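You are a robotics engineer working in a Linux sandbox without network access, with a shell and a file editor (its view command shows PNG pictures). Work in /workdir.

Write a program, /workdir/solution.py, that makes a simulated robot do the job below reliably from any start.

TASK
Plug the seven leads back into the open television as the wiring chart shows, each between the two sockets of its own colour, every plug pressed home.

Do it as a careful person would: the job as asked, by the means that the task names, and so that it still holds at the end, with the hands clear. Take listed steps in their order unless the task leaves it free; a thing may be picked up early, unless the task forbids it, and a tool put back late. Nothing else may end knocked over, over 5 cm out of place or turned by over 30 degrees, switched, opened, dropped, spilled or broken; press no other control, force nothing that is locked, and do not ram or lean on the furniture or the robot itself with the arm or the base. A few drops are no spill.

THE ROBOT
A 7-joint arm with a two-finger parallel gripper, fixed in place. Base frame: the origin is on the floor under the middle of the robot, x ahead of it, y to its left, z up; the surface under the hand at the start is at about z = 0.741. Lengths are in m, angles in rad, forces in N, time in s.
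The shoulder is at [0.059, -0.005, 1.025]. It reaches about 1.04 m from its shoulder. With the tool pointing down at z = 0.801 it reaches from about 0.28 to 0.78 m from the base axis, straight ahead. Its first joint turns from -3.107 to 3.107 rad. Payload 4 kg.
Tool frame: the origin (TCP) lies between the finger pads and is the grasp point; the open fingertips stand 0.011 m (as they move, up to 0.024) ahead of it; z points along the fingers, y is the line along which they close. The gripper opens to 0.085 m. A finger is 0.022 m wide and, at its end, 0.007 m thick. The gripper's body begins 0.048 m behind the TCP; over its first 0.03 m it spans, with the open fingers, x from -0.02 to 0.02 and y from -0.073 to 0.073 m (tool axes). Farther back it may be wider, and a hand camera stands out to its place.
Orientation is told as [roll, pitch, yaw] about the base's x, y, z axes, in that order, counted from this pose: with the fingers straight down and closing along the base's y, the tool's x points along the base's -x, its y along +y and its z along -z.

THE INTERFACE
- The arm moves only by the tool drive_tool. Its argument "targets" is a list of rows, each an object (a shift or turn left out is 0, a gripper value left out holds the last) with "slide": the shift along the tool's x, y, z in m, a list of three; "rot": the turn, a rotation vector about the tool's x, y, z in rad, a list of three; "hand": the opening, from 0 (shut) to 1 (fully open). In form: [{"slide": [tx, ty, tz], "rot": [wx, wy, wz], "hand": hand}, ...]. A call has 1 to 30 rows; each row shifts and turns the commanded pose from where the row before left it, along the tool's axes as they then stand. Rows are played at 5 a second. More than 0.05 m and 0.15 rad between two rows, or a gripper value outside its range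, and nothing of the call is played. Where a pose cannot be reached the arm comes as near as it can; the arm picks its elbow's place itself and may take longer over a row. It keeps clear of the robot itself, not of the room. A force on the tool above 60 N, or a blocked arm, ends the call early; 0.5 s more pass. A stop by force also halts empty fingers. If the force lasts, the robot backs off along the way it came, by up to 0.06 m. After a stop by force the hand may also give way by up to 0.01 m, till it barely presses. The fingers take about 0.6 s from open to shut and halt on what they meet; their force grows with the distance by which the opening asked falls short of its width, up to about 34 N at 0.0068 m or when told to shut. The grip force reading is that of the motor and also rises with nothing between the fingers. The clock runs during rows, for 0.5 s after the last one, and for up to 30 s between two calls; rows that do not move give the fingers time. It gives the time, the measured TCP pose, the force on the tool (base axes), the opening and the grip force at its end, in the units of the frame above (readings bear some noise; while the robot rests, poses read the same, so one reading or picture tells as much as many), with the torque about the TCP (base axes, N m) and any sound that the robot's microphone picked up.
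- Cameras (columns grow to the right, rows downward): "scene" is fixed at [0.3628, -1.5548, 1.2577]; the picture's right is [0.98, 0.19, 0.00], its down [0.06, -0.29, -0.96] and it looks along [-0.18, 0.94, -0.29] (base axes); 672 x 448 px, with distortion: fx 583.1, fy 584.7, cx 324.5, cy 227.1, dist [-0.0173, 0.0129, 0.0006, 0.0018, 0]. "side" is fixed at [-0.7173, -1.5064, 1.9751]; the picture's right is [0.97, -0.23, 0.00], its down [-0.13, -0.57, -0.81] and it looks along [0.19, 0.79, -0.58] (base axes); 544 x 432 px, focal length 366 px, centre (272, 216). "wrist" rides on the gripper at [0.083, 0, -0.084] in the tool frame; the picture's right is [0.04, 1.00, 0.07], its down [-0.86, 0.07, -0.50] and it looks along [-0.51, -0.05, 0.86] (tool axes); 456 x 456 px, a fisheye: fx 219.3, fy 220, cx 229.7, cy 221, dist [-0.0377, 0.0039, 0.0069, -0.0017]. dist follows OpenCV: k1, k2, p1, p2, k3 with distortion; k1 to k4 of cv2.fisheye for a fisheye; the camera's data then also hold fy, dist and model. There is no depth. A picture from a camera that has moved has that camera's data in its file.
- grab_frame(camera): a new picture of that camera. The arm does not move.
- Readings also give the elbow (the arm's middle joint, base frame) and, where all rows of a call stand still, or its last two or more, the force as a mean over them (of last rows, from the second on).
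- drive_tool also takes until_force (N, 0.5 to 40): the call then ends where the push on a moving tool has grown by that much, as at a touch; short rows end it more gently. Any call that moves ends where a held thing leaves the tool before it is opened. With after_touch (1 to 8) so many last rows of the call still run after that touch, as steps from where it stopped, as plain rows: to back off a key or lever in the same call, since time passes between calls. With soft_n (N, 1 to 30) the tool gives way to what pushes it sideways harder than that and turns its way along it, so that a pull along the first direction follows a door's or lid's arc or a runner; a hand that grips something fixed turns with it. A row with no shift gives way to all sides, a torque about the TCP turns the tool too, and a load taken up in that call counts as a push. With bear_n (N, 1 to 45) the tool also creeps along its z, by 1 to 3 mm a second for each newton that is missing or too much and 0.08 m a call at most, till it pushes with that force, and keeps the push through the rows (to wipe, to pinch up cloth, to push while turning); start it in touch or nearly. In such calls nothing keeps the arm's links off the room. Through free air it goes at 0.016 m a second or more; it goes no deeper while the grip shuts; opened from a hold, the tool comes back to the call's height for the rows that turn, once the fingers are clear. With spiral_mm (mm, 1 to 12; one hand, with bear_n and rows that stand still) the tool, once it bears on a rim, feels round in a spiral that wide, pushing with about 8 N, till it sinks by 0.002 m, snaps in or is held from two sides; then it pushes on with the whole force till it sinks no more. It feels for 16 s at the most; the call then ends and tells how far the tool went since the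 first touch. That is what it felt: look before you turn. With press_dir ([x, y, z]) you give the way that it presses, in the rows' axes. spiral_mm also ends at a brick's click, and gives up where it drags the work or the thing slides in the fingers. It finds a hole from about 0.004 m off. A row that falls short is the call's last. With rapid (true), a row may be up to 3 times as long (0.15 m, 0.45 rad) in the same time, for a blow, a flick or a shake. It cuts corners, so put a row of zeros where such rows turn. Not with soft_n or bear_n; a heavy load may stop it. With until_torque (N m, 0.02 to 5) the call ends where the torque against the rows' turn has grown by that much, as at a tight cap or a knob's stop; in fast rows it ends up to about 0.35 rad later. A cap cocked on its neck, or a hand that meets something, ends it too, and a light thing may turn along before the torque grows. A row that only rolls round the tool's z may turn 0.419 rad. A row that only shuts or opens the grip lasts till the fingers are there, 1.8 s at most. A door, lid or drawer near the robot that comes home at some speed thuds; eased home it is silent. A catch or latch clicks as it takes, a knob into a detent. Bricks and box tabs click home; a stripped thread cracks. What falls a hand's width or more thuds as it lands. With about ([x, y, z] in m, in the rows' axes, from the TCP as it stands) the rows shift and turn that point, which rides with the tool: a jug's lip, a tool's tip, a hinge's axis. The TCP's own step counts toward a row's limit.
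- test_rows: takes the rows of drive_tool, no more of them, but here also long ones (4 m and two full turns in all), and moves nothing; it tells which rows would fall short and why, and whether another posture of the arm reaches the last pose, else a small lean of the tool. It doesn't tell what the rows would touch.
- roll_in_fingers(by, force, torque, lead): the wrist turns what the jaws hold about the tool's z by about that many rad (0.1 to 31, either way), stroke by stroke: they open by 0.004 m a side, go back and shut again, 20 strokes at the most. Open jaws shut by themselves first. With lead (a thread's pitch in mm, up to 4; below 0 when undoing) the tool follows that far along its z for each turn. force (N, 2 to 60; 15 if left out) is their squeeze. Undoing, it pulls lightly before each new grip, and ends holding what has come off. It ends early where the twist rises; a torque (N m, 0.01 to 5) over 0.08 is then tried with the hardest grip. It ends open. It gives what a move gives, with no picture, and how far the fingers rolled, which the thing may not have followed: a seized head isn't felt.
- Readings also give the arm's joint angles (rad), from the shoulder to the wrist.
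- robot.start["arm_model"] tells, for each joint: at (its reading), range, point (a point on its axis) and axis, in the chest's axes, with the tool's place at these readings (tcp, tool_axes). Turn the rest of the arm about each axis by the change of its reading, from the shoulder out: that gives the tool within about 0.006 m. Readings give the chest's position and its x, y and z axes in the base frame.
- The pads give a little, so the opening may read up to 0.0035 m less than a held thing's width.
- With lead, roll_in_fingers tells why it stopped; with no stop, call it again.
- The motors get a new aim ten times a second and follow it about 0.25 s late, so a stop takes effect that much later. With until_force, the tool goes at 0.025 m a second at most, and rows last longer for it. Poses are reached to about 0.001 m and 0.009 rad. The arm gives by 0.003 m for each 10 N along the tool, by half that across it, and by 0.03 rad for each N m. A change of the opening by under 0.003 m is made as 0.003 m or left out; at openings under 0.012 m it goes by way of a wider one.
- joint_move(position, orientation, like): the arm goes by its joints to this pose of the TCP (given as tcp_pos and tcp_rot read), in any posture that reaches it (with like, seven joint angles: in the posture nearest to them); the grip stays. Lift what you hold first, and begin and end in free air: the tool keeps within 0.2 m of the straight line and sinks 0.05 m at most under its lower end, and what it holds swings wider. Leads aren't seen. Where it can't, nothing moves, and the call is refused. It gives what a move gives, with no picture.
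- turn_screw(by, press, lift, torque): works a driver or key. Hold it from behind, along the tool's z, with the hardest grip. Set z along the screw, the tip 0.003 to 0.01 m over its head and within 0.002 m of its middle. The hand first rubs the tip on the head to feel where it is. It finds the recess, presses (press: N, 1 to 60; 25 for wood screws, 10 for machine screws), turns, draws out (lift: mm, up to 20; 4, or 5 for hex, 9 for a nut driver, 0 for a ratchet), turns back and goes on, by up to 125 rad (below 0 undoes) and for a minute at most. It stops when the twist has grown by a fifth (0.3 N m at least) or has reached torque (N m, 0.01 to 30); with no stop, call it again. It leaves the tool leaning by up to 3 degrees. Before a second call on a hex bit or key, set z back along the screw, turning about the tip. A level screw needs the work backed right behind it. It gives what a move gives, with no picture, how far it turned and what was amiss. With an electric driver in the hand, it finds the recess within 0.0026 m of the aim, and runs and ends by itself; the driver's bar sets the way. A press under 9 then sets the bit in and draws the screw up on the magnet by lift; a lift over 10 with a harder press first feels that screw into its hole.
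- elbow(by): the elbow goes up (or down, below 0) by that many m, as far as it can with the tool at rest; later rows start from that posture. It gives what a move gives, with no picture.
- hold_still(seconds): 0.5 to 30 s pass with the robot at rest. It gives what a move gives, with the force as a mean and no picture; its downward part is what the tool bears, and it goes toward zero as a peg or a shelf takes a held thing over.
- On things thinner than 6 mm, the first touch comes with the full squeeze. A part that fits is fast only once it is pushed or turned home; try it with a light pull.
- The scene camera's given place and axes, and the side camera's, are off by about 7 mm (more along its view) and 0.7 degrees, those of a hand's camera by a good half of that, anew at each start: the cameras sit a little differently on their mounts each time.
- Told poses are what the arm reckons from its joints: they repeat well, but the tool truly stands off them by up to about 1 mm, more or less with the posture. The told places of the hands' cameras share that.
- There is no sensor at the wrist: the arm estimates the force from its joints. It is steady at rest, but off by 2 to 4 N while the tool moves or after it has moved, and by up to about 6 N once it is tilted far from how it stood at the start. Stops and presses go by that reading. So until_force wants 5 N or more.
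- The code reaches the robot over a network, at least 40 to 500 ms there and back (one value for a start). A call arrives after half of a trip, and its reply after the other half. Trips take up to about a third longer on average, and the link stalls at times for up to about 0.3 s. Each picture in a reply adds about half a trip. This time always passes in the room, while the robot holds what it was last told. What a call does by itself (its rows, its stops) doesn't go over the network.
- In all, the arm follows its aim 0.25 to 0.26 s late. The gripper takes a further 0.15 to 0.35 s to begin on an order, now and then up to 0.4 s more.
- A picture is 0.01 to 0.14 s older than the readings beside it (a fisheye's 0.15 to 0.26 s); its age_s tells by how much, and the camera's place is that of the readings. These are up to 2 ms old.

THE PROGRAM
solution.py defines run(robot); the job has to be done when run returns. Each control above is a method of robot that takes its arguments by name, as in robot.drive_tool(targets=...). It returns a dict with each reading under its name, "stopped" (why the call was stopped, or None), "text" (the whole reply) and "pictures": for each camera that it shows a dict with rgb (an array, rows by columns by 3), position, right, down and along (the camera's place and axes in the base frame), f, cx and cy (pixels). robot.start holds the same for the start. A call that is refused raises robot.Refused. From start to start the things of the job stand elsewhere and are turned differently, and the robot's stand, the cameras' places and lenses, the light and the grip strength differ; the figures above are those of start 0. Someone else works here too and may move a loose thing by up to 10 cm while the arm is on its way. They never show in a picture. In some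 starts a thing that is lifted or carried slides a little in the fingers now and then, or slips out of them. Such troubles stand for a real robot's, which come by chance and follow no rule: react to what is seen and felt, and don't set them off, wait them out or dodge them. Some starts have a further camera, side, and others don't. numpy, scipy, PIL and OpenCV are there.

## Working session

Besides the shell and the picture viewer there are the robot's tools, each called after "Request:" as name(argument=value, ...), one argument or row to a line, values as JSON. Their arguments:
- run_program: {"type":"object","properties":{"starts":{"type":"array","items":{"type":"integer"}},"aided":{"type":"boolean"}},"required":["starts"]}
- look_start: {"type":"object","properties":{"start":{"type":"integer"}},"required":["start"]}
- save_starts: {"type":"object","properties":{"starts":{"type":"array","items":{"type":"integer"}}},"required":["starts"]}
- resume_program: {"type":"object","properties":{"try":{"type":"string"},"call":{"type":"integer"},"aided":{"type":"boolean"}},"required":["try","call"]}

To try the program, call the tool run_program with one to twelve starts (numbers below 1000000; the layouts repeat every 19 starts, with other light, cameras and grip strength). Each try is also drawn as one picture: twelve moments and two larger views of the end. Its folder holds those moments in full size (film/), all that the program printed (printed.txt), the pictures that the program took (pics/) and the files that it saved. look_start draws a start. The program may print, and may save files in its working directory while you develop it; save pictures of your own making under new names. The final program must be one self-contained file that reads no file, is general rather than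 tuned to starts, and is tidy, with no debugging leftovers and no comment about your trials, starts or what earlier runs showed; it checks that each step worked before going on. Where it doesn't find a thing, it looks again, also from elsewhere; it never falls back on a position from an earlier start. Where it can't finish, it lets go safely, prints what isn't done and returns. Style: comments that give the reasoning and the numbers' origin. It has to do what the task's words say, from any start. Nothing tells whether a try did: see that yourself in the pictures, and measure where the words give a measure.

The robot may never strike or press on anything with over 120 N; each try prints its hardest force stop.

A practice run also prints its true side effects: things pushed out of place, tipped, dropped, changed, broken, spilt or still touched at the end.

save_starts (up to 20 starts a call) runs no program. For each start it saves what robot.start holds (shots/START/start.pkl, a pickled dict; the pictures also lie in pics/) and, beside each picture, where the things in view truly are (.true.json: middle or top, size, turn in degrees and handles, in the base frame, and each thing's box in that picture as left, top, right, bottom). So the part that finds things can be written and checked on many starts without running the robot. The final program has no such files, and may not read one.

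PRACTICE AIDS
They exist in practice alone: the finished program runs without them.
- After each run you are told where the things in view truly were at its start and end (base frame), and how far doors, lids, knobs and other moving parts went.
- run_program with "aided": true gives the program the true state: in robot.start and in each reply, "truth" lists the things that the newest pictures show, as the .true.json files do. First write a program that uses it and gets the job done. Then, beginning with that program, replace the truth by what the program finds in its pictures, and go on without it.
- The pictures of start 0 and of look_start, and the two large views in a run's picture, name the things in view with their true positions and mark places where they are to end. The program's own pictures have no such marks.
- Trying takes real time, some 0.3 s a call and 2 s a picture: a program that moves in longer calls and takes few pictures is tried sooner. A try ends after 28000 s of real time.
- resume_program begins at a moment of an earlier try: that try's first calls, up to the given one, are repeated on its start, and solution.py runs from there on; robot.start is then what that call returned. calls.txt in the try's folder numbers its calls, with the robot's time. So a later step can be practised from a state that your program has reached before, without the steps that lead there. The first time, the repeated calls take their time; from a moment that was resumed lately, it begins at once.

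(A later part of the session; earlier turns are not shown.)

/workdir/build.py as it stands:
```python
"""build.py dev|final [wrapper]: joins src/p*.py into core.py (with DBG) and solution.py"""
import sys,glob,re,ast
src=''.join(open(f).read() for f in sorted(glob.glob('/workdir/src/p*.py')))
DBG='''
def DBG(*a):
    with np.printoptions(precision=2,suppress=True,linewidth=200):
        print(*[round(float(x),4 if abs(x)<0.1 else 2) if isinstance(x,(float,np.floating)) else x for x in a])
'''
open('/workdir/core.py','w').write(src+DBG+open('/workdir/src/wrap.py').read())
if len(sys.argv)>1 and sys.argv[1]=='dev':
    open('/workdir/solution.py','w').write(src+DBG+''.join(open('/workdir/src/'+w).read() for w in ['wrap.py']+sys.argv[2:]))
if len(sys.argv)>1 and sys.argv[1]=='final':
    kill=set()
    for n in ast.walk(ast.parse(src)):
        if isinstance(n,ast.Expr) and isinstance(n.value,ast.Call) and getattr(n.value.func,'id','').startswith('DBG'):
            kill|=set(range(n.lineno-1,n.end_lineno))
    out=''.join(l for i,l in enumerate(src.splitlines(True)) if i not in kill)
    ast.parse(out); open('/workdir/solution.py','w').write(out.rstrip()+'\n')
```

```bash
cd /workdir && cat src/p3_plugs.py; cat d.py t11.py; python3 build.py dev
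```

```text
# ---------------------------------------------------------------------------
# Finding plugs
# ---------------------------------------------------------------------------

def colour_of(a_tint):
    return np.exp(a_tint @ np.array([[0.707, -0.707, 0], [0.408, 0.408, -0.816], [1, 1, 1]])) - 12


def shades(a_tint, gains, sheens=(0,)):
    """The tints that a paint takes in more or less light and with more or less sheen."""
    rgb = colour_of(a_tint)
    return tint([np.clip(gain * (rgb + sheen * rgb.min()), 0, 255)
                 for gain in gains for sheen in sheens])


def tint_distance(tints, samples):
    """Distance to the nearest sample; brightness counts a quarter."""
    scale = np.float32([1, 1, 0.25])
    a, b = tints * scale, samples * scale
    squares = (a * a).sum(-1)[..., None] - 2 * a @ b.T + (b * b).sum(-1)
    return np.sqrt(np.maximum(squares.min(-1), 1e-6))


class Paint:
    """Tells how much pixels look like one lead, by tables over all colours."""

    LEVELS = 64

    def __init__(self, name, tints, bench):
        every = tint((np.indices([self.LEVELS] * 3).reshape(3, -1).T + 0.5) * 256 / self.LEVELS)
        lit, any_light = np.geomspace(0.6, 1.4, 5), np.geomspace(0.2, 1.4, 10)

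        def distance(colour, gains):
            sheens = (0,) if colour == 'white' else (-0.6, -0.4, -0.2, 0, 0.3)
            return tint_distance(every, shades(tints[colour], gains, sheens))

        def likeness(own, rival):
            return np.exp(-0.5 * (own / 0.16) ** 2) / (1 + ((own + 0.01) / (rival + 0.01)) ** 3)

        greys = np.geomspace(0.03, 0.2 if name == 'white' else 1.3, 12)
        room = tint_distance(every, np.vstack([shades(bench, np.geomspace(0.3, 2, 10)),
                                               shades(tints['white'], greys)]))
        others = np.min([distance(colour, lit) for colour in tints if colour != name], 0)
        self.any_face = likeness(distance(name, any_light), np.minimum(room, others + 0.08))
        self.lit_face = likeness(distance(name, lit), np.minimum(room, others))
        metal = shades(tints['white'] + (0.03, 0.06, 0), np.geomspace(0.55, 1.5, 6))
        self.metal = np.exp(-0.5 * (tint_distance(every, metal) / 0.1) ** 2)
        self.rgb = colour_of(tints[name])
        self.tip_half = MM * np.array([4, 6 if name in ('red', 'blue', 'brown') else 4, 2.5])

    def index(self, rgb):
        r, g, b = np.moveaxis((rgb * (self.LEVELS / 256)).astype(int), -1, 0)
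        return (r * self.LEVELS + g) * self.LEVELS + b


def unlike(rgb, background):
    """0 where a colour is that of its background, toward 1 where it stands out."""
    squares = (((tint(rgb) - tint(background)) * np.float32([1, 1, 0.35])) ** 2).sum(-1)
    return squares ** 2 / (squares ** 2 + 0.075 ** 4)


def plug_candidates(views, paint, tv, around, reach, taken):
    """Places near 'around' where several views agree on a plug-sized patch of the paint."""
    step, spots = 3 * MM, []
    grid = plane_grid(reach[0], reach[1], step) + tv.into(around) * (1, 1, 0)
    ground = cv2.dilate(ground_height(grid), np.ones((3, 3)))
    for lift in (8 * MM, 18 * MM, 28 * MM):
        points = tv.out(grid + (ground + lift)[..., None] * UP)
        total, weights = 0, 1e-6
        for view in views:
            pixels = view.project(points)
            like = paint.lit_face[paint.index(look_up(view.rgb, pixels))]
            like *= look_up(view.striking, pixels)
            distance = np.linalg.norm(points - view.camera.p, axis=-1)
            weight = look_up(view.free, pixels) * (0.4 / np.maximum(distance, 0.25)) ** 4
            total, weights = total + weight * np.sqrt(like), weights + weight
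        like = (total / (weights + 0.2)) ** 2
        # A plug fills 12 mm square; a cord is too thin for that and a board too wide.
        patch = cv2.blur(like, (5, 5))
        patch -= 0.7 * cv2.dilate(patch, cv2.circle(np.zeros((19, 19), np.uint8), (9, 9), 9, 1))
        for place in taken:
            patch[np.linalg.norm(points - place, axis=-1) < 0.02] = 0
        peaks = (patch == cv2.dilate(patch, np.ones((7, 7)))) & (patch > 0.1)
        spots += zip(patch[peaks], points[peaks])
    kept = []
    for score, place in sorted(spots, key=lambda s: -s[0]):
        if all(np.linalg.norm((place - other)[:2]) > 0.022 for other in kept):
            kept.append(place)
    return kept


class CloseUp:
    """The surroundings of a point, cut from a view as a pinhole picture of 0.5 mm a pixel."""

    HALF, PIXEL = 100, 0.5 * MM

    def __init__(self, view, point, paint):
        self.eye, along = view.camera.p, unit(point - view.camera.p)
        right = unit(np.cross(view.camera.R[:, 1], along))
        self.axes = np.array([right, np.cross(along, right), along]).T
        distance = np.linalg.norm(point - self.eye)
        self.focal = distance / self.PIXEL
        self.grain = distance / view.focal[0]
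        grid = plane_grid(*[self.HALF * self.PIXEL] * 2, self.PIXEL).transpose(1, 0, 2)
        pixels = view.project(Pose(point, self.axes).out(grid))
        rgb = look_up(view.rgb, pixels)
        index = paint.index(rgb)
        free = look_up(view.free, pixels)
        painted = paint.any_face[index]
        if free.max() > 0.5:
            painted *= unlike(rgb, np.median(rgb[free > 0.5], 0))
        self.sharp = np.float32(np.dstack([rgb, painted]))
        self.soft = cv2.GaussianBlur(self.sharp, (0, 0), 2)
        self.sharp = cv2.GaussianBlur(self.sharp, (0, 0), 0.8)
        self.marks = cv2.GaussianBlur(np.float32(np.dstack(
            [painted, paint.metal[index], np.clip(1.6 - rgb.max(-1) / 80, 0, 1), free])), (0, 0), 1.2)

    def project(self, p, R, points):
        """Pixels of plug points, for many poses (p, R) at once."""
        q = np.float32(points) @ np.float32(R.transpose(0, 2, 1) @ self.axes)
        q += np.float32((p - self.eye) @ self.axes)[:, None]
        return q[..., :2] * (self.focal / q[..., 2:]).astype(np.float32) + self.HALF


CORNERS = np.array(list(itertools.product((-1, 1), repeat=3)))
EDGES = np.array([(i, j) for i in range(8) for j in range(i)
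                  if (CORNERS[i] != CORNERS[j]).sum() == 1])
# The two faces that meet in each edge, as the axis of each face and its side of the box.
FACE_AXES = np.array([np.flatnonzero(CORNERS[i] == CORNERS[j]) for i, j in EDGES])
FACE_SIDES = np.take_along_axis(CORNERS[EDGES[:, 0]], FACE_AXES, 1)
TIP_MIDDLE = np.array([BODY_HALF[0] + TIP_LENGTH / 2, 0, 0])
PLUG_HULL = np.vstack([CORNERS * BODY_HALF, TIP_MIDDLE + CORNERS[4:] * (4, 5, 2.5) * MM])


def box_edges(close, p, R, middle, half, image, reach, count):
    """Looks to both sides of a box's edges, at 'count' places on each.

    Returns the picture inside and outside, and how much each edge counts as a part of the
    outline and as a fold between two faces in sight (its length in mm, or nothing).
    """
    corners = close.project(p, R, middle + CORNERS * half)
    a, b = corners[:, EDGES[:, 0]], corners[:, EDGES[:, 1]]
    length = np.linalg.norm(b - a, axis=-1) + 1e-6
    normal = (b - a)[..., ::-1] * np.float32([1, -1]) / length[..., None]
    normal *= np.sign((normal * (a - corners.mean(1)[:, None])).sum(-1))[..., None]
    shares = np.float32((np.arange(count) + 0.7) / (count + 0.4))[:, None]
    on = a[:, :, None] + (b - a)[:, :, None] * shares
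    across = np.float32(reach / close.PIXEL) * normal[:, :, None]
    inside, outside = (look_up(image, side.reshape(len(p), -1, 2)).reshape(*on.shape[:3], -1)
                       for side in (on - across, on + across))
    eye = np.einsum('hi,hij->hj', close.eye - p, R) - middle
    facing = (eye[:, FACE_AXES] * FACE_SIDES - half[FACE_AXES])
    widths = facing / np.linalg.norm(eye, axis=1)[:, None, None] * 2 * half[FACE_AXES[:, ::-1]]
    length *= look_up(close.marks, (a + b) / 2)[..., 3] * (close.PIXEL / MM)
    outline = length * ((widths > 0).sum(-1) == 1)
    fold = length * np.clip(widths.min(-1) / reach - 1, 0, 1)
    return inside, outside, outline, fold


def behind_body(close, p, R, points):
    """Which of these plug points the plug's own body hides."""
    rays = np.einsum('hi,hij->hj', close.eye - p, R)[:, None] - points + 1e-9
    first, second = (-BODY_HALF - points) / rays, (BODY_HALF - points) / rays
    enter, leave = np.minimum(first, second).max(-1), np.maximum(first, second).min(-1)
    return (enter < leave) & (leave > 0)


def contrast(difference):
    """0 to 1, half way at a step of 35 grey levels."""
    size = np.sqrt(np.einsum('...c,...c', difference[..., :3], difference[..., :3]))
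    return size / (size + 35)


def plug_score(closeups, paint, p, R, rough):
    """How well plugs at many poses (p, R) explain the close-ups: about 1 at best.

    It rewards paint inside the outline and not outside, contrast along the outline and the
    folds, metal at the tip, black at the boot and paint again on the cord.
    """
    tip_points = TIP_MIDDLE + CORNERS * paint.tip_half * 0.55
    tip_edges = TIP_MIDDLE + CORNERS[EDGES].mean(1) * paint.tip_half + (0.1 * MM, 0, 0)
    tail = MM * np.array([(-x, 0, 0) for x in (12, 17, 21, 25)])
    points = np.vstack([CORNERS * BODY_HALF * 0.55, tip_points, tail])
    total, weights = 0, 0.05
    for close in closeups:
        image, reach = (close.soft, 2.2 * MM) if rough else (close.sharp, 1.2 * close.grain)
        inside, outside, outline, fold = box_edges(
            close, p, R, 0, BODY_HALF, image, reach, 3 if rough else 5)
        step = inside - outside
        score = (outline * (contrast(step) * (0.4 + 0.6 * inside[..., 3]) + 0.4 * step[..., 3]
                            - 0.25).mean(-1)).sum(-1)
        painted = np.minimum(inside[..., 3], outside[..., 3]).mean(-1)
        score += (fold * (contrast(step.mean(2)) * (0.4 + 0.6 * painted) - 0.15)).sum(-1)
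        inside, outside, outline, _ = box_edges(
            close, p, R, TIP_MIDDLE, paint.tip_half, image, reach, 2)
        outline *= ~behind_body(close, p, R, tip_edges)
        score += (outline * (contrast(inside - outside).mean(-1) - 0.35)).sum(-1)
        marks = look_up(close.marks, close.project(p, R, points))
        shown = marks[..., 3].copy()
        shown[:, 8:] *= ~behind_body(close, p, R, points[8:])
        for part, mark, worth in ((slice(0, 8), 0, 30), (slice(8, 16), 1, 20),
                                  (slice(16, 17), 2, 6), (slice(17, 20), 0, 12)):
            score += worth * (shown[:, part] * (marks[:, part, mark] - 0.4)).mean(1)
        total += score
        weights += close.marks[70:130, 70:130, 3].mean()
    return total / weights / 110


def climb(score, starts, spreads, rounds):
    """Improves poses by random steps that shrink as they close in.

    'spreads' holds the first steps' sizes along and about a plug's own axes.
    Returns (score, pose) for each start, the best first.
    """
    random, tries, kept = np.random.default_rng(0), 72, 12
    n = len(starts)
    p, R = np.array([s.p for s in starts]), np.array([s.R for s in starts])
    cover = np.tile(np.eye(6), (n, 1, 1))
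    rank = np.log(kept + 0.5) - np.log(np.arange(1, kept + 1))
    rank /= rank.sum()

    def moved(steps):
        x = steps * spreads
        spin = turn(x[..., 3:].reshape(-1, 3)).reshape(n, -1, 3, 3)
        return ((p[:, None] + x[..., :3] @ R.transpose(0, 2, 1)).reshape(-1, 3),
                (R[:, None] @ spin).reshape(-1, 3, 3))

    for _ in range(rounds):
        steps = random.normal(size=(n, tries, 6)) @ np.linalg.cholesky(cover).transpose(0, 2, 1)
        order = np.argsort(-score(*moved(steps)).reshape(n, tries))[:, :kept]
        best = np.take_along_axis(steps, order[..., None], 1)
        cover = 0.4 * cover + 0.6 * np.einsum('k,nki,nkj->nij', rank, best, best)
        p, R = moved((rank @ best)[:, None])
    return sorted(zip(score(p, R), map(Pose, p, R)), key=lambda found: -found[0])


def plug_turn(R1, R2):
    """The angle between two plugs; half a turn about its axis leaves a plug the same."""
    cosines = (R1 * R2).sum(0)
    return np.arccos(np.clip((cosines[0] + abs(cosines[1] + cosines[2]) - 1) / 2, -1, 1))


def close_ups(views, place, paint):
    """The four nearest views that show a place."""
    closeups = [CloseUp(view, place, paint) for view in views]
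    closeups = [c for c in closeups if c.marks[82:118, 82:118, 3].mean() > 0.5]
    return sorted(closeups, key=lambda c: c.grain)[:4]


def outline_fit(closeups, paint, tv, place, guess=None):
    """(score, pose) of the plug at about this place, however it lies, or near a guess."""
    cell, centre = 2 * MM, tv.into(place)
    ground = np.float32(ground_height(centre + plane_grid(0.06, 0.06, cell)))
    ground = cv2.erode(ground, np.ones((3, 3)))

    def score(p, R, rough=False):
        # A plug cannot sink into what it lies on, and it seldom hangs over it.
        points = tv.into(PLUG_HULL @ R.transpose(0, 2, 1) + p[:, None])
        under = look_up(ground, np.clip((points - centre)[..., 1::-1] / cell + 30, 0, 60))
        air = (points[..., 2] - under).min(1) / MM
        unlikely = 0.02 * np.maximum(-air - 1.5, 0) + 0.004 * np.clip(air - 1.5, 0, 10)
        return plug_score(closeups, paint, p, R, rough) - unlikely

    if guess is None:
        angles = list(itertools.product(range(0, 360, 20), (0, 25, 55), (0, 45, 90, 135)))
        R = Rotation.from_euler('ZYX', angles, degrees=True).as_matrix()
        shifts = MM * np.array([(0, 0, 0), (0, 0, -5), (4, 0, -2), (-4, 0, -2), (0, 4, -2),
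                                (0, -4, -2)])
        scores = np.array([score(np.tile(place + s, (len(R), 1)), R, True) for s in shifts])
        starts = []
        for k in np.argsort(-scores.max(0))[:60]:
            if all(plug_turn(R[k], start.R) > 0.6 for start in starts):
                starts.append(Pose(place + shifts[scores[:, k].argmax()], R[k]))
    else:
        starts = [guess] * 2
    rough = climb(lambda p, R: score(p, R, True), starts[:6], [2.5 * MM] * 3 + [0.18] * 3, 8)
    return climb(score, [pose for _, pose in rough[:3]], [0.8 * MM] * 3 + [0.08] * 3, 14)[0]


# The corners of a box's faces, in order round each, by axis and side.
QUADS = np.array([[np.flatnonzero(CORNERS[:, axis] == side) for side in (-1, 1)]
                  for axis in range(3)])[..., [0, 1, 3, 2]]


class Sketch:
    """Compares a close-up, pixel by pixel, with a drawn plug near the given poses.

    Each face is drawn in one shade, which is fitted, since the light is not known. The ground
    behind the plug is filled in from around it.
    """

    def __init__(self, close, paint, poses):
        self.close = close
        self.parts = [(TIP_MIDDLE, paint.tip_half), (np.zeros(3), BODY_HALF),
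                      MM * np.array([(-12, 0, 0), (2, 3, 3)]),            # boot
                      MM * np.array([(-17, 0, 0), (3, 1.7, 1.7)])]        # the cord's straight end
        self.step = max(close.grain, 0.7 * MM) / close.PIXEL
        outlines = close.project(np.array([q.p for q in poses]), np.array([q.R for q in poses]),
                                 MM * np.vstack([CORNERS * (11, 9, 6), CORNERS * (19, 6, 3)]))
        self.origin = outlines.min((0, 1)) - 7 * self.step
        outlines = np.round((outlines - self.origin) / self.step).astype(np.int32)
        self.grid = np.float32(np.indices(outlines.max((0, 1)) + 8).T)
        pixels = np.ascontiguousarray(self.origin + self.grid * self.step)
        self.rgb = cv2.GaussianBlur(look_up(close.sharp, pixels), (0, 0), 0.5)[..., :3]
        painted, _, _, free = np.moveaxis(look_up(close.marks, pixels), -1, 0)
        free, covered = np.float32(free > 0.9), np.zeros(free.shape, np.float32)
        for outline in outlines.reshape(-1, 8, 2):
            cv2.fillConvexPoly(covered, cv2.convexHull(outline), 1)
        around = free * (1 - cv2.dilate(covered, np.ones((5, 5)))) * (1.02 - painted) + 1e-6
        sums = np.dstack([self.rgb * around[..., None], around])
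        sums = cv2.GaussianBlur(sums, (0, 0), 1.5) + 0.01 * cv2.GaussianBlur(sums, (0, 0), 6)
        self.ground = sums[..., :3] / sums[..., 3:]
        free = cv2.erode(free, np.ones((2, 2)), anchor=(0, 0))
        self.used = (free * cv2.dilate(covered, np.ones((9, 9))))[:-1, :-1] > 0
        self.unexplained = (self._features(self.rgb - self.ground) ** 2).sum()
        # A face may be much lighter or darker than expected, but its hue is off by little.
        metal, body = np.full(3, 170.0), 0.7 * paint.rgb
        self.shades = np.float32([metal] * 3 + [body] * 3 + [0.2 * metal, body])
        self.stiffness = 12 * block_diag(*[
            np.linalg.cholesky(np.linalg.inv(0.4 * np.outer(s, s) + 200 * (np.eye(3) + 1))).T
            for s in self.shades])

    def _features(self, image):
        """Steps between neighbours, which soft shadows hardly change, and a little of the level."""
        at = image[:-1, :-1][self.used]
        return np.vstack([at / 4, image[1:, :-1][self.used] - at, image[:-1, 1:][self.used] - at])

    def _faces(self, pose, middle, half, blur):
        """How much of each pixel the three near faces of a box cover."""
        corners = self.close.project(pose.p[None], pose.R[None], middle + CORNERS * half)[0]
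        eye = pose.into(self.close.eye) - middle
        quads = ((corners - self.origin) / self.step)[QUADS[np.arange(3), (eye > 0).astype(int)]]
        normals = unit((np.roll(quads, -1, 1) - quads)[..., ::-1] * (1, -1))
        normals *= np.sign((normals * (quads.mean(1)[:, None] - quads)).sum(-1))[..., None]
        inside = self.grid @ np.float32(normals.reshape(12, 2).T)
        inside -= np.float32((normals * quads).sum(-1).ravel())
        s = np.tanh(inside * np.float32(0.8 / blur))
        return (np.maximum(s[..., 0::4] + s[..., 2::4], 0) * np.float32((np.abs(eye) > half) / 4)
                * np.maximum(s[..., 1::4] + s[..., 3::4], 0))

    def misfit(self, pose, blur):
        layers = [self._faces(pose, middle, half, blur) for middle, half in self.parts]
        layers[2:] = [layer.sum(-1, keepdims=True) for layer in layers[2:]]
        left = np.float32(1)
        for layer in layers if pose.into(self.close.eye)[0] > 0 else layers[::-1]:     # near to far
            total = layer.sum(-1, keepdims=True)
            layer *= np.minimum(left / (total + 1e-6), 1)
            left = np.maximum(left - total, 0)
        A = self._features(np.dstack(layers))
        b = self._features(self.rgb - left * self.ground) - A @ self.shades
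        change = np.linalg.solve(np.kron(A.T @ A, np.eye(3)) + self.stiffness.T @ self.stiffness,
                                 (A.T @ b).ravel())
        return np.append(b - A @ np.float32(change.reshape(-1, 3)), self.stiffness @ change)


def descend(misfit, steps):
    """Gauss-Newton from zero, with slopes taken over the given steps. Returns (cost, x)."""
    x = np.zeros(len(steps))
    errors = misfit(x)
    for _ in range(12):
        J = np.array([misfit(x + step) - errors for step in np.diag(steps)])
        move = -np.linalg.solve(J @ J.T * (1 + 0.01 * np.eye(len(x))), J @ errors)
        move *= steps / max(1, np.abs(move).max() / 12)
        better, at = min(((misfit(x + k * move), x + k * move) for k in (1, 2.2)),
                         key=lambda tried: tried[0] @ tried[0])
        if better @ better > 0.999 * (errors @ errors):
            break
        errors, x = better, at
    return errors @ errors, x


def sketch_fit(closeups, paint, guesses, axes, spreads):
    """(misfit, pose) of the plug that is drawn most like the close-ups, near one of the guesses.

    The misfit is the share of the pictures' contrast that stays unexplained. 'spreads' tells how
    far off a guess may well be, along and about the given axes.
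    """
    sketches = [Sketch(close, paint, guesses) for close in closeups]
    scale = np.sqrt(sum(sketch.unexplained for sketch in sketches) + 1)

    def moved(guess, x):
        return Pose(guess.p + axes @ x[:3], turn(axes @ x[3:6]) @ guess.R)

    def misfit(guess, x):
        pose, blur = moved(guess, x), np.exp(x[6])
        return np.concatenate([sketch.misfit(pose, blur) / scale for sketch in sketches]
                              + [0.06 * x / (*spreads, 0.5)])

    found = []
    for guess in guesses:
        cost, x = descend(functools.partial(misfit, guess),
                          np.array([0.1 * MM] * 3 + [0.01] * 3 + [0.03]))
        found.append((cost, moved(guess, x)))
    return min(found, key=lambda f: f[0])


def fit_plug(views, paint, tv, place):
    """(merit, pose) of the plug at about this place: its outline's score less its misfit."""
    closeups = close_ups(views, place, paint)
    if not closeups:
        return -1.0, Pose(place, np.eye(3))
    score, pose = outline_fit(closeups, paint, tv, place)
    if score < 0.3:
        return -1.0, pose
    # The outline tells least well how a plug is rolled and pitched and which end is which.
    level = Pose(pose.p, turn(azimuth(pose.R[:, 0]) * UP))
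    guesses = [pose, level.nudged([0, 0, 0, 0, 0, np.pi])]
    guesses += [level.nudged([0, 0, 0, roll, 0, 0]) for roll in np.arange(4) * np.pi / 4]
    loosely = [0.01] * 3 + [1.0] * 3
    _, pose = sketch_fit(closeups, paint, guesses, np.eye(3), loosely)
    misfit, pose = sketch_fit(closeups, paint, [pose], np.eye(3), loosely)
    DBG('   fit', len(closeups), score, misfit, tv.into(pose.p) * 1e3, DBGypr(tv.inverse() * pose))
    return score - misfit, pose


def track_plug(view, paint, tv, guess):
    """(misfit, pose) of a plug that may have slid a little. One view tells nothing of its height."""
    closeups = [CloseUp(view, guess.p, paint)]
    _, rough = outline_fit(closeups, paint, tv, guess.p, guess)
    ray = rough.p - view.camera.p
    slid = Pose(rough.p + ray * (guess.p[2] - rough.p[2]) / ray[2], guess.R)
    return sketch_fit(closeups, paint, [guess, slid], np.eye(3),
                      (5 * MM, 5 * MM, 0.3 * MM, 0.05, 0.05, 0.2))


def fit_held(view, paint, held):
    """(misfit, pose in the tool frame) of the plug between the pads, near where it was.

    The camera sees next to nothing of its depth, so a shift is taken to lie along its axis.
    """
    guess, closing = view.tool * held, np.argmax(np.abs(held.R[1]))
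    closeup = CloseUp(view, guess.p, paint)
    closeup.marks[..., 3] = 1
    spreads = np.array([3 * MM, 0.2 * MM, 0.2 * MM, 0.005, 0.005, 0.005])
    spreads[[closing, 3 + closing]] = MM, 0.03
    misfit, pose = sketch_fit([closeup], paint, [guess], guess.R, spreads)
    return misfit, view.tool.inverse() * pose


from core import *
import pickle,sys,time,os
from mont import mont
np.set_printoptions(precision=4,suppress=True,linewidth=200)
def loadv(run,m=np.zeros(6)):
    L=pickle.load(open(run+'/log.pkl','rb')); vs=[]
    for d in L:
        if 'wrist' not in d['pictures']: vs.append(None); continue
        v=View(d['pictures']['wrist'],Pose(d['state']['tcp_pos'],tool_axes(d['state']['tcp_rot'])),d['state']['grip_width'],m); v.truth=d.get('truth'); vs.append(v)
    return vs
def u8(a): return np.clip(a,0,255).astype(np.uint8).copy()
def overlay(v,pose,paint,half=55,sc=1.5,place=None):
    c=CloseUp(v,pose.p if place is None else place,paint); im=cv2.resize(u8(c.sharp[100-half:100+half,100-half:100+half,:3]),None,fx=sc,fy=sc,interpolation=cv2.INTER_CUBIC)
    for mid,h in ((0,BODY_HALF),(TIP_MIDDLE,paint.tip_half)):
        q=(c.project(pose.p[None],pose.R[None],mid+CORNERS*h)[0]-(100-half)+0.5)*sc-0.5
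        eye=pose.into(c.eye)-mid; vis=((eye[FACE_AXES]*FACE_SIDES-h[FACE_AXES])>0).any(1)
        for (i,j),w in zip(EDGES,vis):
            if w: cv2.line(im,(q[i]*16).astype(int),(q[j]*16).astype(int),(255,0,255),1,cv2.LINE_AA,4)
    return im
def ypr(P):
    a=Rotation.from_matrix(P.R).as_euler('ZYX',degrees=True); a[2]=(a[2]+45)%180-45; return np.round(a,1)
def scene(s):
    p,R,m,cp,cR,col=pickle.load(open('v/scenes.pkl','rb'))[s]; vs=loadv(f'runs/007_start{s}',m); tv=Pose(p,R)
    for v in vs: v.blank_chart(Pose(cp,cR))
    b=bench_tint(vs,tv); P={n:Paint(n,{k:c[1] for k,c in col.items()},b) for n in COLOURS}
    return tv,m,Pose(cp,cR),col,P,vs
import glob
def unp(x):
    if isinstance(x,(tuple,list)) and len(x)==3 and isinstance(x[0],str) and x[0]=='Pose': return Pose(x[1],x[2])
    if isinstance(x,(list,tuple)): return [unp(y) for y in x]
    if isinstance(x,dict): return {k:unp(v) for k,v in x.items()}
    return x
class Run:
    def __init__(s,name):
        s.name=name; s.dir='runs/'+name; s.L=pickle.load(open(s.dir+'/log.pkl','rb')); s.ev=[unp(e) for e in s.L['events']]
        s.files=sorted(glob.glob(s.dir+'/pics/*_wrist.png'),key=lambda f:int(os.path.basename(f).split('_')[0]))[1:]
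        e=s.ev[0]; s.tv,s.chart,s.mount,s.wiring,s.bench=e['tv'],e['chart'],e['mount'],e['wiring'],e['bench']; s.P={}
    def paint(s,n):
        if n not in s.P: s.P[n]=Paint(n,{k:c[1] for k,c in s.wiring.items()},s.bench)
        return s.P[n]
    def rgb(s,i): return cv2.imread(s.files[i])[...,::-1]
    def view(s,i):
        d=s.L['pics'][i]; v=View(dict(d['pictures']['wrist'],rgb=s.rgb(i)),Pose(d['state']['tcp_pos'],tool_axes(d['state']['tcp_rot'])),d['state']['grip_width'],s.mount)
        v.truth=d['truth']; return v
    def truth(s,i,name,pose):
        T=[t for t in s.L['pics'][i]['truth'] or [] if t['name']==name+' plug']
        return min(T,key=lambda t:np.linalg.norm(t['centre']-pose.p)) if T else None
    def events(s,tag): return [e for e in s.ev if e['tag']==tag]
def lab(im,t):
    im=u8(im); cv2.putText(im,t,(2,12),cv2.FONT_HERSHEY_SIMPLEX,0.45,(255,255,255),1,cv2.LINE_AA); return im
from d import *
r=Run(sys.argv[1]); idx=eval(sys.argv[2])
mont([lab(r.rgb(i),str(i)) for i in idx],int(sys.argv[3]) if len(sys.argv)>3 else 3,'v/m.png',float(sys.argv[4]) if len(sys.argv)>4 else 1)
```

Request:
run_program(
  starts=[0,1,2,3,4,5,6,7],
  aided=true,
)

```text
start 0: the program ran to its end; ended at 2847 s after 1456 calls; force stops 0; side effects: none; picture: runs/011_start0/film.png
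truly, at the start (base frame, m): brown lead middle [0.448, 0.144, 0.744]; brown plug middle [0.325, 0.174, 0.747], turned -104.0 degrees; brown plug middle [0.57, 0.115, 0.747], turned -104.0 degrees; pink lead middle [0.473, 0.243, 0.744]; pink plug middle [0.352, 0.271, 0.747], turned -102.0 degrees; pink plug middle [0.594, 0.218, 0.747], turned -102.0 degrees; red lead middle [0.562, 0.161, 0.744]; red plug middle [0.439, 0.211, 0.747], turned -112.0 degrees; red plug middle [0.687, 0.113, 0.747], turned -112.0 degrees; blue lead middle [0.329, -0.496, 0.744]; blue plug middle [0.202, -0.464, 0.747], turned -104.0 degrees; blue plug middle [0.456, -0.526, 0.747], turned -104.0 degrees; green lead middle [0.505, 0.305, 0.744]; green plug middle [0.376, 0.341, 0.747], turned -105.0 degrees; green plug middle [0.635, 0.272, 0.747], turned -105.0 degrees; yellow lead middle [0.431, -0.425, 0.744]
truly, at the end (base frame, m): brown lead middle [0.405, 0.056, 0.792]; brown plug middle [0.352, 0.074, 0.788], turned 82.0 degrees; brown plug middle [0.429, 0.02, 0.792], turned 158.0 degrees; pink lead middle [0.544, -0.011, 0.836]; pink plug middle [0.549, -0.057, 0.787], turned -96.0 degrees; pink plug middle [0.495, 0.017, 0.787], turned -99.0 degrees; red lead middle [0.445, 0.003, 0.793]; red plug middle [0.475, 0.104, 0.754], turned -82.0 degrees; red plug middle [0.464, -0.069, 0.788], turned -96.0 degrees; blue lead middle [0.499, -0.198, 0.851]; blue plug middle [0.537, -0.151, 0.788], turned -96.0 degrees; blue plug middle [0.473, -0.234, 0.787], turned -95.0 degrees; green lead middle [0.36, -0.099, 0.815]; green plug middle [0.334, -0.082, 0.787], turned 81.0 degrees; green plug middle [0.397, -0.173, 0.787], turned -100.0 degrees; yellow lead middle [0.343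, -0.194, 0.849]
                                                                                                                                                                                                                                                                                                                                                                                                                                                                                                                                                                                                                                                                                                                                                                                                                                                                                                                                                                                                                                                                                                                                                                                                                                                                                                                                                                                                                                                                                                                                                                                                                                                                                                                                                                                                                                                                                                                                                                                                                                                                                                                                                                                                                                                                                                                                                                                                                                                                               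                                                                                                                   .

start 1: the program ran to its end; ended at 2556 s after 1351 calls; force stops 0; side effects: none; picture: runs/011_start1/film.png
truly, at the start (base frame, m): brown lead middle [0.527, 0.06, 0.748]; brown plug middle [0.403, 0.08, 0.75], turned -99.0 degrees; brown plug middle [0.652, 0.042, 0.75], turned -99.0 degrees; pink lead middle [0.602, 0.135, 0.748]; pink plug middle [0.482, 0.166, 0.75], turned -104.0 degrees; pink plug middle [0.723, 0.107, 0.75], turned -104.0 degrees; red lead middle [0.65, 0.077, 0.747]; red plug middle [0.526, 0.126, 0.75], turned -111.0 degrees; red plug middle [0.775, 0.029, 0.75], turned -111.0 degrees; blue lead middle [0.414, -0.548, 0.747]; blue plug middle [0.284, -0.565, 0.75], turned -85.0 degrees; blue plug middle [0.544, -0.527, 0.75], turned -82.0 degrees; green lead middle [0.654, 0.182, 0.747]; green plug middle [0.526, 0.221, 0.75], turned -106.0 degrees; green plug middle [0.783, 0.146, 0.75], turned -106.0 degrees; yellow lead middle [0.458, -0.48, 0.748]
truly, at the end (base frame, m): brown lead middle [0.521, -0.025, 0.854]; brown plug middle [0.546, -0.063, 0.791], turned -103.0 degrees; brown plug middle [0.471, -0.005, 0.791], turned -104.0 degrees; pink lead middle [0.618, -0.1, 0.844]; pink plug middle [0.65, -0.157, 0.791], turned 76.0 degrees; pink plug middle [0.606, -0.078, 0.791], turned -104.0 degrees; red lead middle [0.614, -0.097, 0.792]; red plug middle [0.603, 0.011, 0.755], turned 138.0 degrees; red plug middle [0.565, -0.161, 0.791], turned 78.0 degrees; blue lead middle [0.48, -0.634, 0.75]; blue plug middle [0.374, -0.559, 0.753], turned -140.0 degrees; blue plug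 middle [0.573, -0.665, 0.755], turned -28.0 degrees; green lead middle [0.442, -0.189, 0.834]; green plug middle [0.435, -0.157, 0.791], turned 78.0 degrees; green plug middle [0.486, -0.255, 0.791], turned -106.0 degrees; yellow lead middle [0.448, -0.299, 0.835]
                                                                                                                                                                                                                                                                                                                                                                                                                                                                                                                                                                                                                                                                                                                                                                                                                                                                                                                                                                                                                                                                                                                                                                                                                                                                                                                                                                                                                                                                                                                                                                                                                                                                                                                                                                                                                                                                                                                                                                                                                                                                                                                                                                                                                      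                                                                                                                                                                                                                                                                                                                                                                            .

start 2: the program ran to its end; ended at 3476 s after 1704 calls; force stops 1, the hardest at 60 N; side effects: none; picture: runs/011_start2/film.png
truly, at the start (base frame, m): brown lead middle [0.42, 0.221, 0.734]; brown plug middle [0.297, 0.193, 0.737], turned -77.0 degrees; brown plug middle [0.542, 0.251, 0.737], turned -77.0 degrees; pink lead middle [0.387, 0.296, 0.734]; pink plug middle [0.264, 0.28, 0.737], turned -82.0 degrees; pink plug middle [0.51, 0.314, 0.737], turned -82.0 degrees; red lead middle [0.49, 0.29, 0.734]; red plug middle [0.362, 0.254, 0.737], turned -74.0 degrees; red plug middle [0.618, 0.328, 0.737], turned -74.0 degrees; blue lead middle [0.639, -0.435, 0.734]; blue plug middle [0.525, -0.501, 0.737], turned -59.0 degrees; blue plug middle [0.751, -0.368, 0.737], turned -59.0 degrees; green lead middle [0.534, 0.352, 0.734]; green plug middle [0.401, 0.364, 0.737], turned -95.0 degrees; green plug middle [0.668, 0.342, 0.737], turned -95.0 degrees; yellow lead middle [0.626, -0.28, 0.734]
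truly, at the end (base frame, m): brown lead middle [0.39, 0.166, 0.778]; brown plug middle [0.452, 0.135, 0.769], turned -1.0 degrees; brown plug middle [0.344, 0.126, 0.777], turned -75.0 degrees; pink lead middle [0.509, 0.114, 0.778]; pink plug middle [0.484, 0.209, 0.743], turned -160.0 degrees; pink plug middle [0.575, 0.079, 0.778], turned -77.0 degrees; red lead middle [0.498, -0.005, 0.831]; red plug middle [0.532, -0.07, 0.777], turned 104.0 degrees; red plug middle [0.503, 0.035, 0.778], turned -75.0 degrees; blue lead middle [0.598, -0.06, 0.842]; blue plug middle [0.601, -0.012, 0.778], turned -76.0 degrees; blue plug middle [0.573, -0.114, 0.777], turned 107.0 degrees; green lead middle [0.419, -0.066, 0.824]; green plug middle [0.386, -0.025, 0.777], turned 108.0 degrees; green plug middle [0.479, -0.086, 0.777], turned -77.0 degrees; yellow lead middle [0.446, -0.131, 0.84]
                                                                                                                                                                                                                                                                                                                                                                                                                                                                                                                                                                                                                                                                                                                                                                                                                                                                                                                                                                                                                                                                                                                                                                                                                                                                                                                                                                                                                                                                                                                                                        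                                                                                                                                                                                                                                                                                                                                                                                                                                                                                                                                                                                                                                                                                                                                                                                                                                                                                                                                                                                                                                          .

start 3: the program ran to its end; ended at 2127 s after 1128 calls; force stops 0; side effects: none; picture: runs/011_start3/film.png
truly, at the start (base frame, m): brown lead middle [0.477, 0.346, 0.737]; brown plug middle [0.364, 0.29, 0.739], turned -63.0 degrees; brown plug middle [0.589, 0.403, 0.739], turned -63.0 degrees; pink lead middle [0.377, 0.382, 0.736]; pink plug middle [0.258, 0.345, 0.739], turned -72.0 degrees; pink plug middle [0.495, 0.42, 0.739], turned -72.0 degrees; red lead middle [0.422, 0.315, 0.736]; red plug middle [0.29, 0.3, 0.739], turned -83.0 degrees; red plug middle [0.555, 0.332, 0.739], turned -83.0 degrees; blue lead middle [0.661, -0.258, 0.736]; blue plug middle [0.53, -0.245, 0.739], turned -95.0 degrees; blue plug middle [0.791, -0.268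, 0.739], turned -95.0 degrees; green lead middle [0.343, 0.471, 0.736]; green plug middle [0.216, 0.429, 0.739], turned -71.0 degrees; green plug middle [0.469, 0.516, 0.739], turned -71.0 degrees; yellow lead middle [0.522, -0.218, 0.736]
truly, at the end (base frame, m): brown lead middle [0.304, 0.194, 0.828]; brown plug middle [0.368, 0.168, 0.779], turned 107.0 degrees; brown plug middle [0.273, 0.179, 0.779], turned -73.0 degrees; pink lead middle [0.459, 0.178, 0.831]; pink plug middle [0.506, 0.142, 0.779], turned -72.0 degrees; pink plug middle [0.426, 0.187, 0.78], turned -73.0 degrees; red lead middle [0.44, 0.065, 0.815]; red plug middle [0.436, 0.095, 0.779], turned 106.0 degrees; red plug middle [0.469, -0.01, 0.779], turned -73.0 degrees; blue lead middle [0.516, 0.013, 0.824]; blue plug middle [0.536, 0.052, 0.78], turned -72.0 degrees; blue plug middle [0.512, -0.051, 0.779], turned 110.0 degrees; green lead middle [0.376, -0.026, 0.82]; green plug middle [0.322, 0.028, 0.781], turned 108.0 degrees; green plug middle [0.417, -0.027, 0.78], turned -71.0 degrees; yellow lead middle [0.371, -0.045, 0.803]
                                                                                                                                                                                                                                                                                                                                                                                                                                                                                                                                                                                                                                                                                                                                                                                                                                                                                                                                                                                                                                                                                                                                                                                                                                                                                                             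                                                                                                                                                                                                                                                                                                                                                                                                                                                                                                                                                                                                                                                                                                                                                                                                                                                                                                                                                                                                                                                                                                                                                                                                                                                                                     .

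start 4: the program ran to its end; ended at 2165 s after 1107 calls; force stops 0; side effects: none; picture: runs/011_start4/film.png
truly, at the start (base frame, m): brown lead middle [0.581, -0.021, 0.749]; brown plug middle [0.486, 0.059, 0.751], turned -127.0 degrees; brown plug middle [0.68, -0.099, 0.75], turned -129.0 degrees; pink lead middle [0.578, 0.134, 0.748]; pink plug middle [0.455, 0.148, 0.75], turned -96.0 degrees; pink plug middle [0.702, 0.123, 0.75], turned -96.0 degrees; red lead middle [0.514, 0.101, 0.747]; red plug middle [0.388, 0.143, 0.75], turned -108.0 degrees; red plug middle [0.642, 0.061, 0.75], turned -108.0 degrees; blue lead middle [0.39, -0.598, 0.747]; blue plug middle [0.52, -0.583, 0.75], turned -84.0 degrees; green lead middle [0.555, 0.193, 0.747]; green plug middle [0.422, 0.213, 0.75], turned -98.0 degrees; green plug middle [0.687, 0.176, 0.75], turned -98.0 degrees; yellow lead middle [0.53, -0.499, 0.748]; yellow plug middle [0.404, -0.495, 0.75], turned -91.0 degrees
truly, at the end (base frame, m): brown lead middle [0.632, -0.05, 0.784]; brown plug middle [0.564, -0.075, 0.782], turned -80.0 degrees; pink lead middle [0.552, -0.09, 0.845]; pink plug middle [0.59, -0.144, 0.793], turned 81.0 degrees; pink plug middle [0.539, -0.069, 0.793], turned -100.0 degrees; red lead middle [0.503, -0.222, 0.853]; red plug middle [0.489, -0.263, 0.791], turned -97.0 degrees; red plug middle [0.506, -0.154, 0.792], turned -97.0 degrees; blue lead middle [0.533, -0.302, 0.836]; blue plug middle [0.576, -0.239, 0.792], turned 83.0 degrees; blue plug middle [0.509, -0.319, 0.791], turned -97.0 degrees; green lead middle [0.383, -0.208, 0.847]; green plug middle [0.375, -0.162, 0.792], turned 84.0 degrees; green plug middle [0.435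, -0.255, 0.791], turned -101.0 degrees; yellow lead middle [0.384, -0.285, 0.853]; yellow plug middle [0.363, -0.242, 0.792], turned 81.0 degrees
                                                                                                                                                                                                                                                                                                                                                                                                                                                                                                                                                                                                                                                                                                                                                                                                                                                                                                                                                                                                                                                                                                                                                                                                                                                                                                                                                                                                                                                                                                                                                                                                                                                                                                                                                                                                                                                                                                                                                                                                                                                                                                                                                                                                                                                                                                                                             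                                                                                                                                                                                                                                                     .

start 5: the program ran to its end; ended at 2346 s after 1162 calls; force stops 0; side effects: none; picture: runs/011_start5/film.png
truly, at the start (base frame, m): brown plug middle [0.446, 0.245, 0.739], turned -105.0 degrees; brown plug middle [0.689, 0.178, 0.737], turned -106.0 degrees; pink lead middle [0.6, 0.36, 0.734]; pink plug middle [0.479, 0.334, 0.737], turned -77.0 degrees; pink plug middle [0.721, 0.388, 0.737], turned -77.0 degrees; red lead middle [0.488, 0.251, 0.734]; red plug middle [0.354, 0.26, 0.737], turned -93.0 degrees; red plug middle [0.621, 0.245, 0.737], turned -93.0 degrees; blue lead middle [0.558, -0.439, 0.734]; blue plug middle [0.431, -0.473, 0.737], turned -74.0 degrees; blue plug middle [0.683, -0.403, 0.737], turned -74.0 degrees; green lead middle [0.505, 0.386, 0.734]; green plug middle [0.372, 0.376, 0.737], turned -85.0 degrees; green plug middle [0.638, 0.399, 0.737], turned -85.0 degrees; yellow lead middle [0.545, -0.324, 0.734]; yellow plug middle [0.419, -0.313, 0.737], turned -95.0 degrees
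truly, at the end (base frame, m): brown lead middle [0.339, 0.193, 0.755]; brown plug middle [0.409, 0.181, 0.777], turned -97.0 degrees; pink lead middle [0.608, 0.098, 0.813]; pink plug middle [0.552, 0.123, 0.777], turned -99.0 degrees; pink plug middle [0.606, 0.049, 0.777], turned 84.0 degrees; red lead middle [0.497, -0.005, 0.832]; red plug middle [0.508, -0.073, 0.777], turned 81.0 degrees; red plug middle [0.521, 0.036, 0.777], turned -96.0 degrees; blue lead middle [0.548, -0.108, 0.821]; blue plug middle [0.594, -0.046, 0.777], turned 85.0 degrees; blue plug middle [0.529, -0.128, 0.777], turned -95.0 degrees; green lead middle [0.419, 0.01, 0.808]; green plug middle [0.391, 0.025, 0.777], turned 81.0 degrees; green plug middle [0.453, -0.066, 0.777], turned -98.0 degrees; yellow lead middle [0.406, -0.064, 0.812]; yellow plug middle [0.381, -0.055, 0.777], turned 82.0 degrees
                                                                                                                                                                                                                                                                                                                                                                                                                                                                                                                                                                                                                                                                                                                                                                                                                                                                                                                                                                                                                                                                                                                                                                                                                                                                                                                                                                                                                                                                                                                                                          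                                                                                                                                                                                                                                                                                                                                                                                                                                                                                                                                                                                                                                                                                                                                                                                                                                                                                                                                                                                                                                        .

start 6: the program ran to its end; ended at 2589 s after 1379 calls; force stops 0; side effects: none; picture: runs/011_start6/film.png
truly, at the start (base frame, m): brown lead middle [0.458, 0.172, 0.739]; brown plug middle [0.334, 0.194, 0.742], turned -100.0 degrees; brown plug middle [0.582, 0.152, 0.742], turned -100.0 degrees; pink lead middle [0.544, 0.243, 0.74]; pink plug middle [0.429, 0.29, 0.742], turned -112.0 degrees; pink plug middle [0.659, 0.197, 0.742], turned -112.0 degrees; red lead middle [0.574, 0.212, 0.739]; red plug middle [0.443, 0.189, 0.742], turned -79.0 degrees; red plug middle [0.705, 0.238, 0.742], turned -79.0 degrees; blue lead middle [0.365, -0.505, 0.739]; blue plug middle [0.241, -0.463, 0.742], turned -108.0 degrees; blue plug middle [0.49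, -0.545, 0.742], turned -108.0 degrees; green lead middle [0.474, 0.297, 0.739]; green plug middle [0.342, 0.319, 0.742], turned -99.0 degrees; green plug middle [0.607, 0.277, 0.742], turned -99.0 degrees; yellow lead middle [0.433, -0.36, 0.739]
truly, at the end (base frame, m): brown lead middle [0.294, 0.134, 0.76]; brown plug middle [0.361, 0.109, 0.782], turned 79.0 degrees; pink lead middle [0.514, 0.008, 0.845]; pink plug middle [0.498, 0.041, 0.783], turned -102.0 degrees; pink plug middle [0.546, -0.038, 0.782], turned -102.0 degrees; red lead middle [0.44, -0.074, 0.824]; red plug middle [0.439, -0.152, 0.782], turned 77.0 degrees; red plug middle [0.46, -0.045, 0.782], turned -101.0 degrees; blue lead middle [0.476, -0.186, 0.832]; blue plug middle [0.527, -0.131, 0.782], turned 80.0 degrees; blue plug middle [0.456, -0.208, 0.782], turned -100.0 degrees; green lead middle [0.357, -0.065, 0.805]; green plug middle [0.33, -0.045, 0.782], turned 78.0 degrees; green plug middle [0.385, -0.141, 0.782], turned -104.0 degrees; yellow lead middle [0.273, -0.196, 0.791]; yellow plug middle [0.258, -0.307, 0.746], turned -5.0 degrees
                                                                                                                                                                                                                                                                                                                                                                                                                                                                                                                                                                                                                                                                                                                                                                                                                                                                                                                                                                                                                                                                                                                                                                                                                                                                                           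                                                                                                                                                                                                                                                                                                                                                                                                                                                                                                                                                                                                                                                                                                                                                                                                                                                                                                                                                                                                                                                                                                                                                                                                                                                                                                       .

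start 7: the program ran to its end; ended at 40 s after 18 calls; force stops 0; side effects: none; picture: runs/011_start7/film.png
truly, at the start (base frame, m): brown lead middle [0.454, 0.188, 0.736]; brown plug middle [0.329, 0.205, 0.739], turned -97.0 degrees; brown plug middle [0.579, 0.174, 0.739], turned -97.0 degrees; pink lead middle [0.52, 0.293, 0.736]; pink plug middle [0.409, 0.347, 0.739], turned -115.0 degrees; pink plug middle [0.633, 0.24, 0.739], turned -115.0 degrees; red lead middle [0.452, 0.246, 0.736]; red plug middle [0.321, 0.275, 0.739], turned -102.0 degrees; red plug middle [0.583, 0.22, 0.739], turned -102.0 degrees; blue lead middle [0.282, -0.469, 0.736]; blue plug middle [0.152, -0.483, 0.739], turned -83.0 degrees; blue plug middle [0.412, -0.452, 0.739], turned -83.0 degrees; green lead middle [0.477, 0.352, 0.736]; green plug middle [0.35, 0.394, 0.739], turned -108.0 degrees; green plug middle [0.605, 0.313, 0.739], turned -108.0 degrees; yellow lead middle [0.445, -0.339, 0.736]
truly, at the end (base frame, m): brown lead middle [0.454, 0.188, 0.736]; brown plug middle [0.329, 0.205, 0.739], turned -97.0 degrees; brown plug middle [0.579, 0.174, 0.739], turned -97.0 degrees; pink lead middle [0.52, 0.293, 0.736]; pink plug middle [0.409, 0.347, 0.739], turned -115.0 degrees; pink plug middle [0.633, 0.24, 0.739], turned -115.0 degrees; red lead middle [0.452, 0.246, 0.736]; red plug middle [0.321, 0.275, 0.739], turned -102.0 degrees; red plug middle [0.583, 0.22, 0.739], turned -102.0 degrees; blue lead middle [0.282, -0.469, 0.736]; blue plug middle [0.152, -0.483, 0.739], turned -83.0 degrees; blue plug middle [0.412, -0.452, 0.739], turned -83.0 degrees; green lead middle [0.477, 0.352, 0.736]; green plug middle [0.35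, 0.394, 0.739], turned -108.0 degrees; green plug middle [0.605, 0.313, 0.739], turned -108.0 degrees; yellow lead middle [0.445, -0.339, 0.736]
                                                                                                                                                                                                                                                                                                                                                                                                                                                                                                                                                                                                                                                                                                                                                                                                                                                                                                                                                                                                                                                                                                                                                                                                                                                                                                                                                                                                                                                                                                                                                                                                                                                                                                                                                                                                                                                                                                                                                                                                                                                                                                                                                                                                                                                                                                                                              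                                                                                                                                                                                                                                                    .
```

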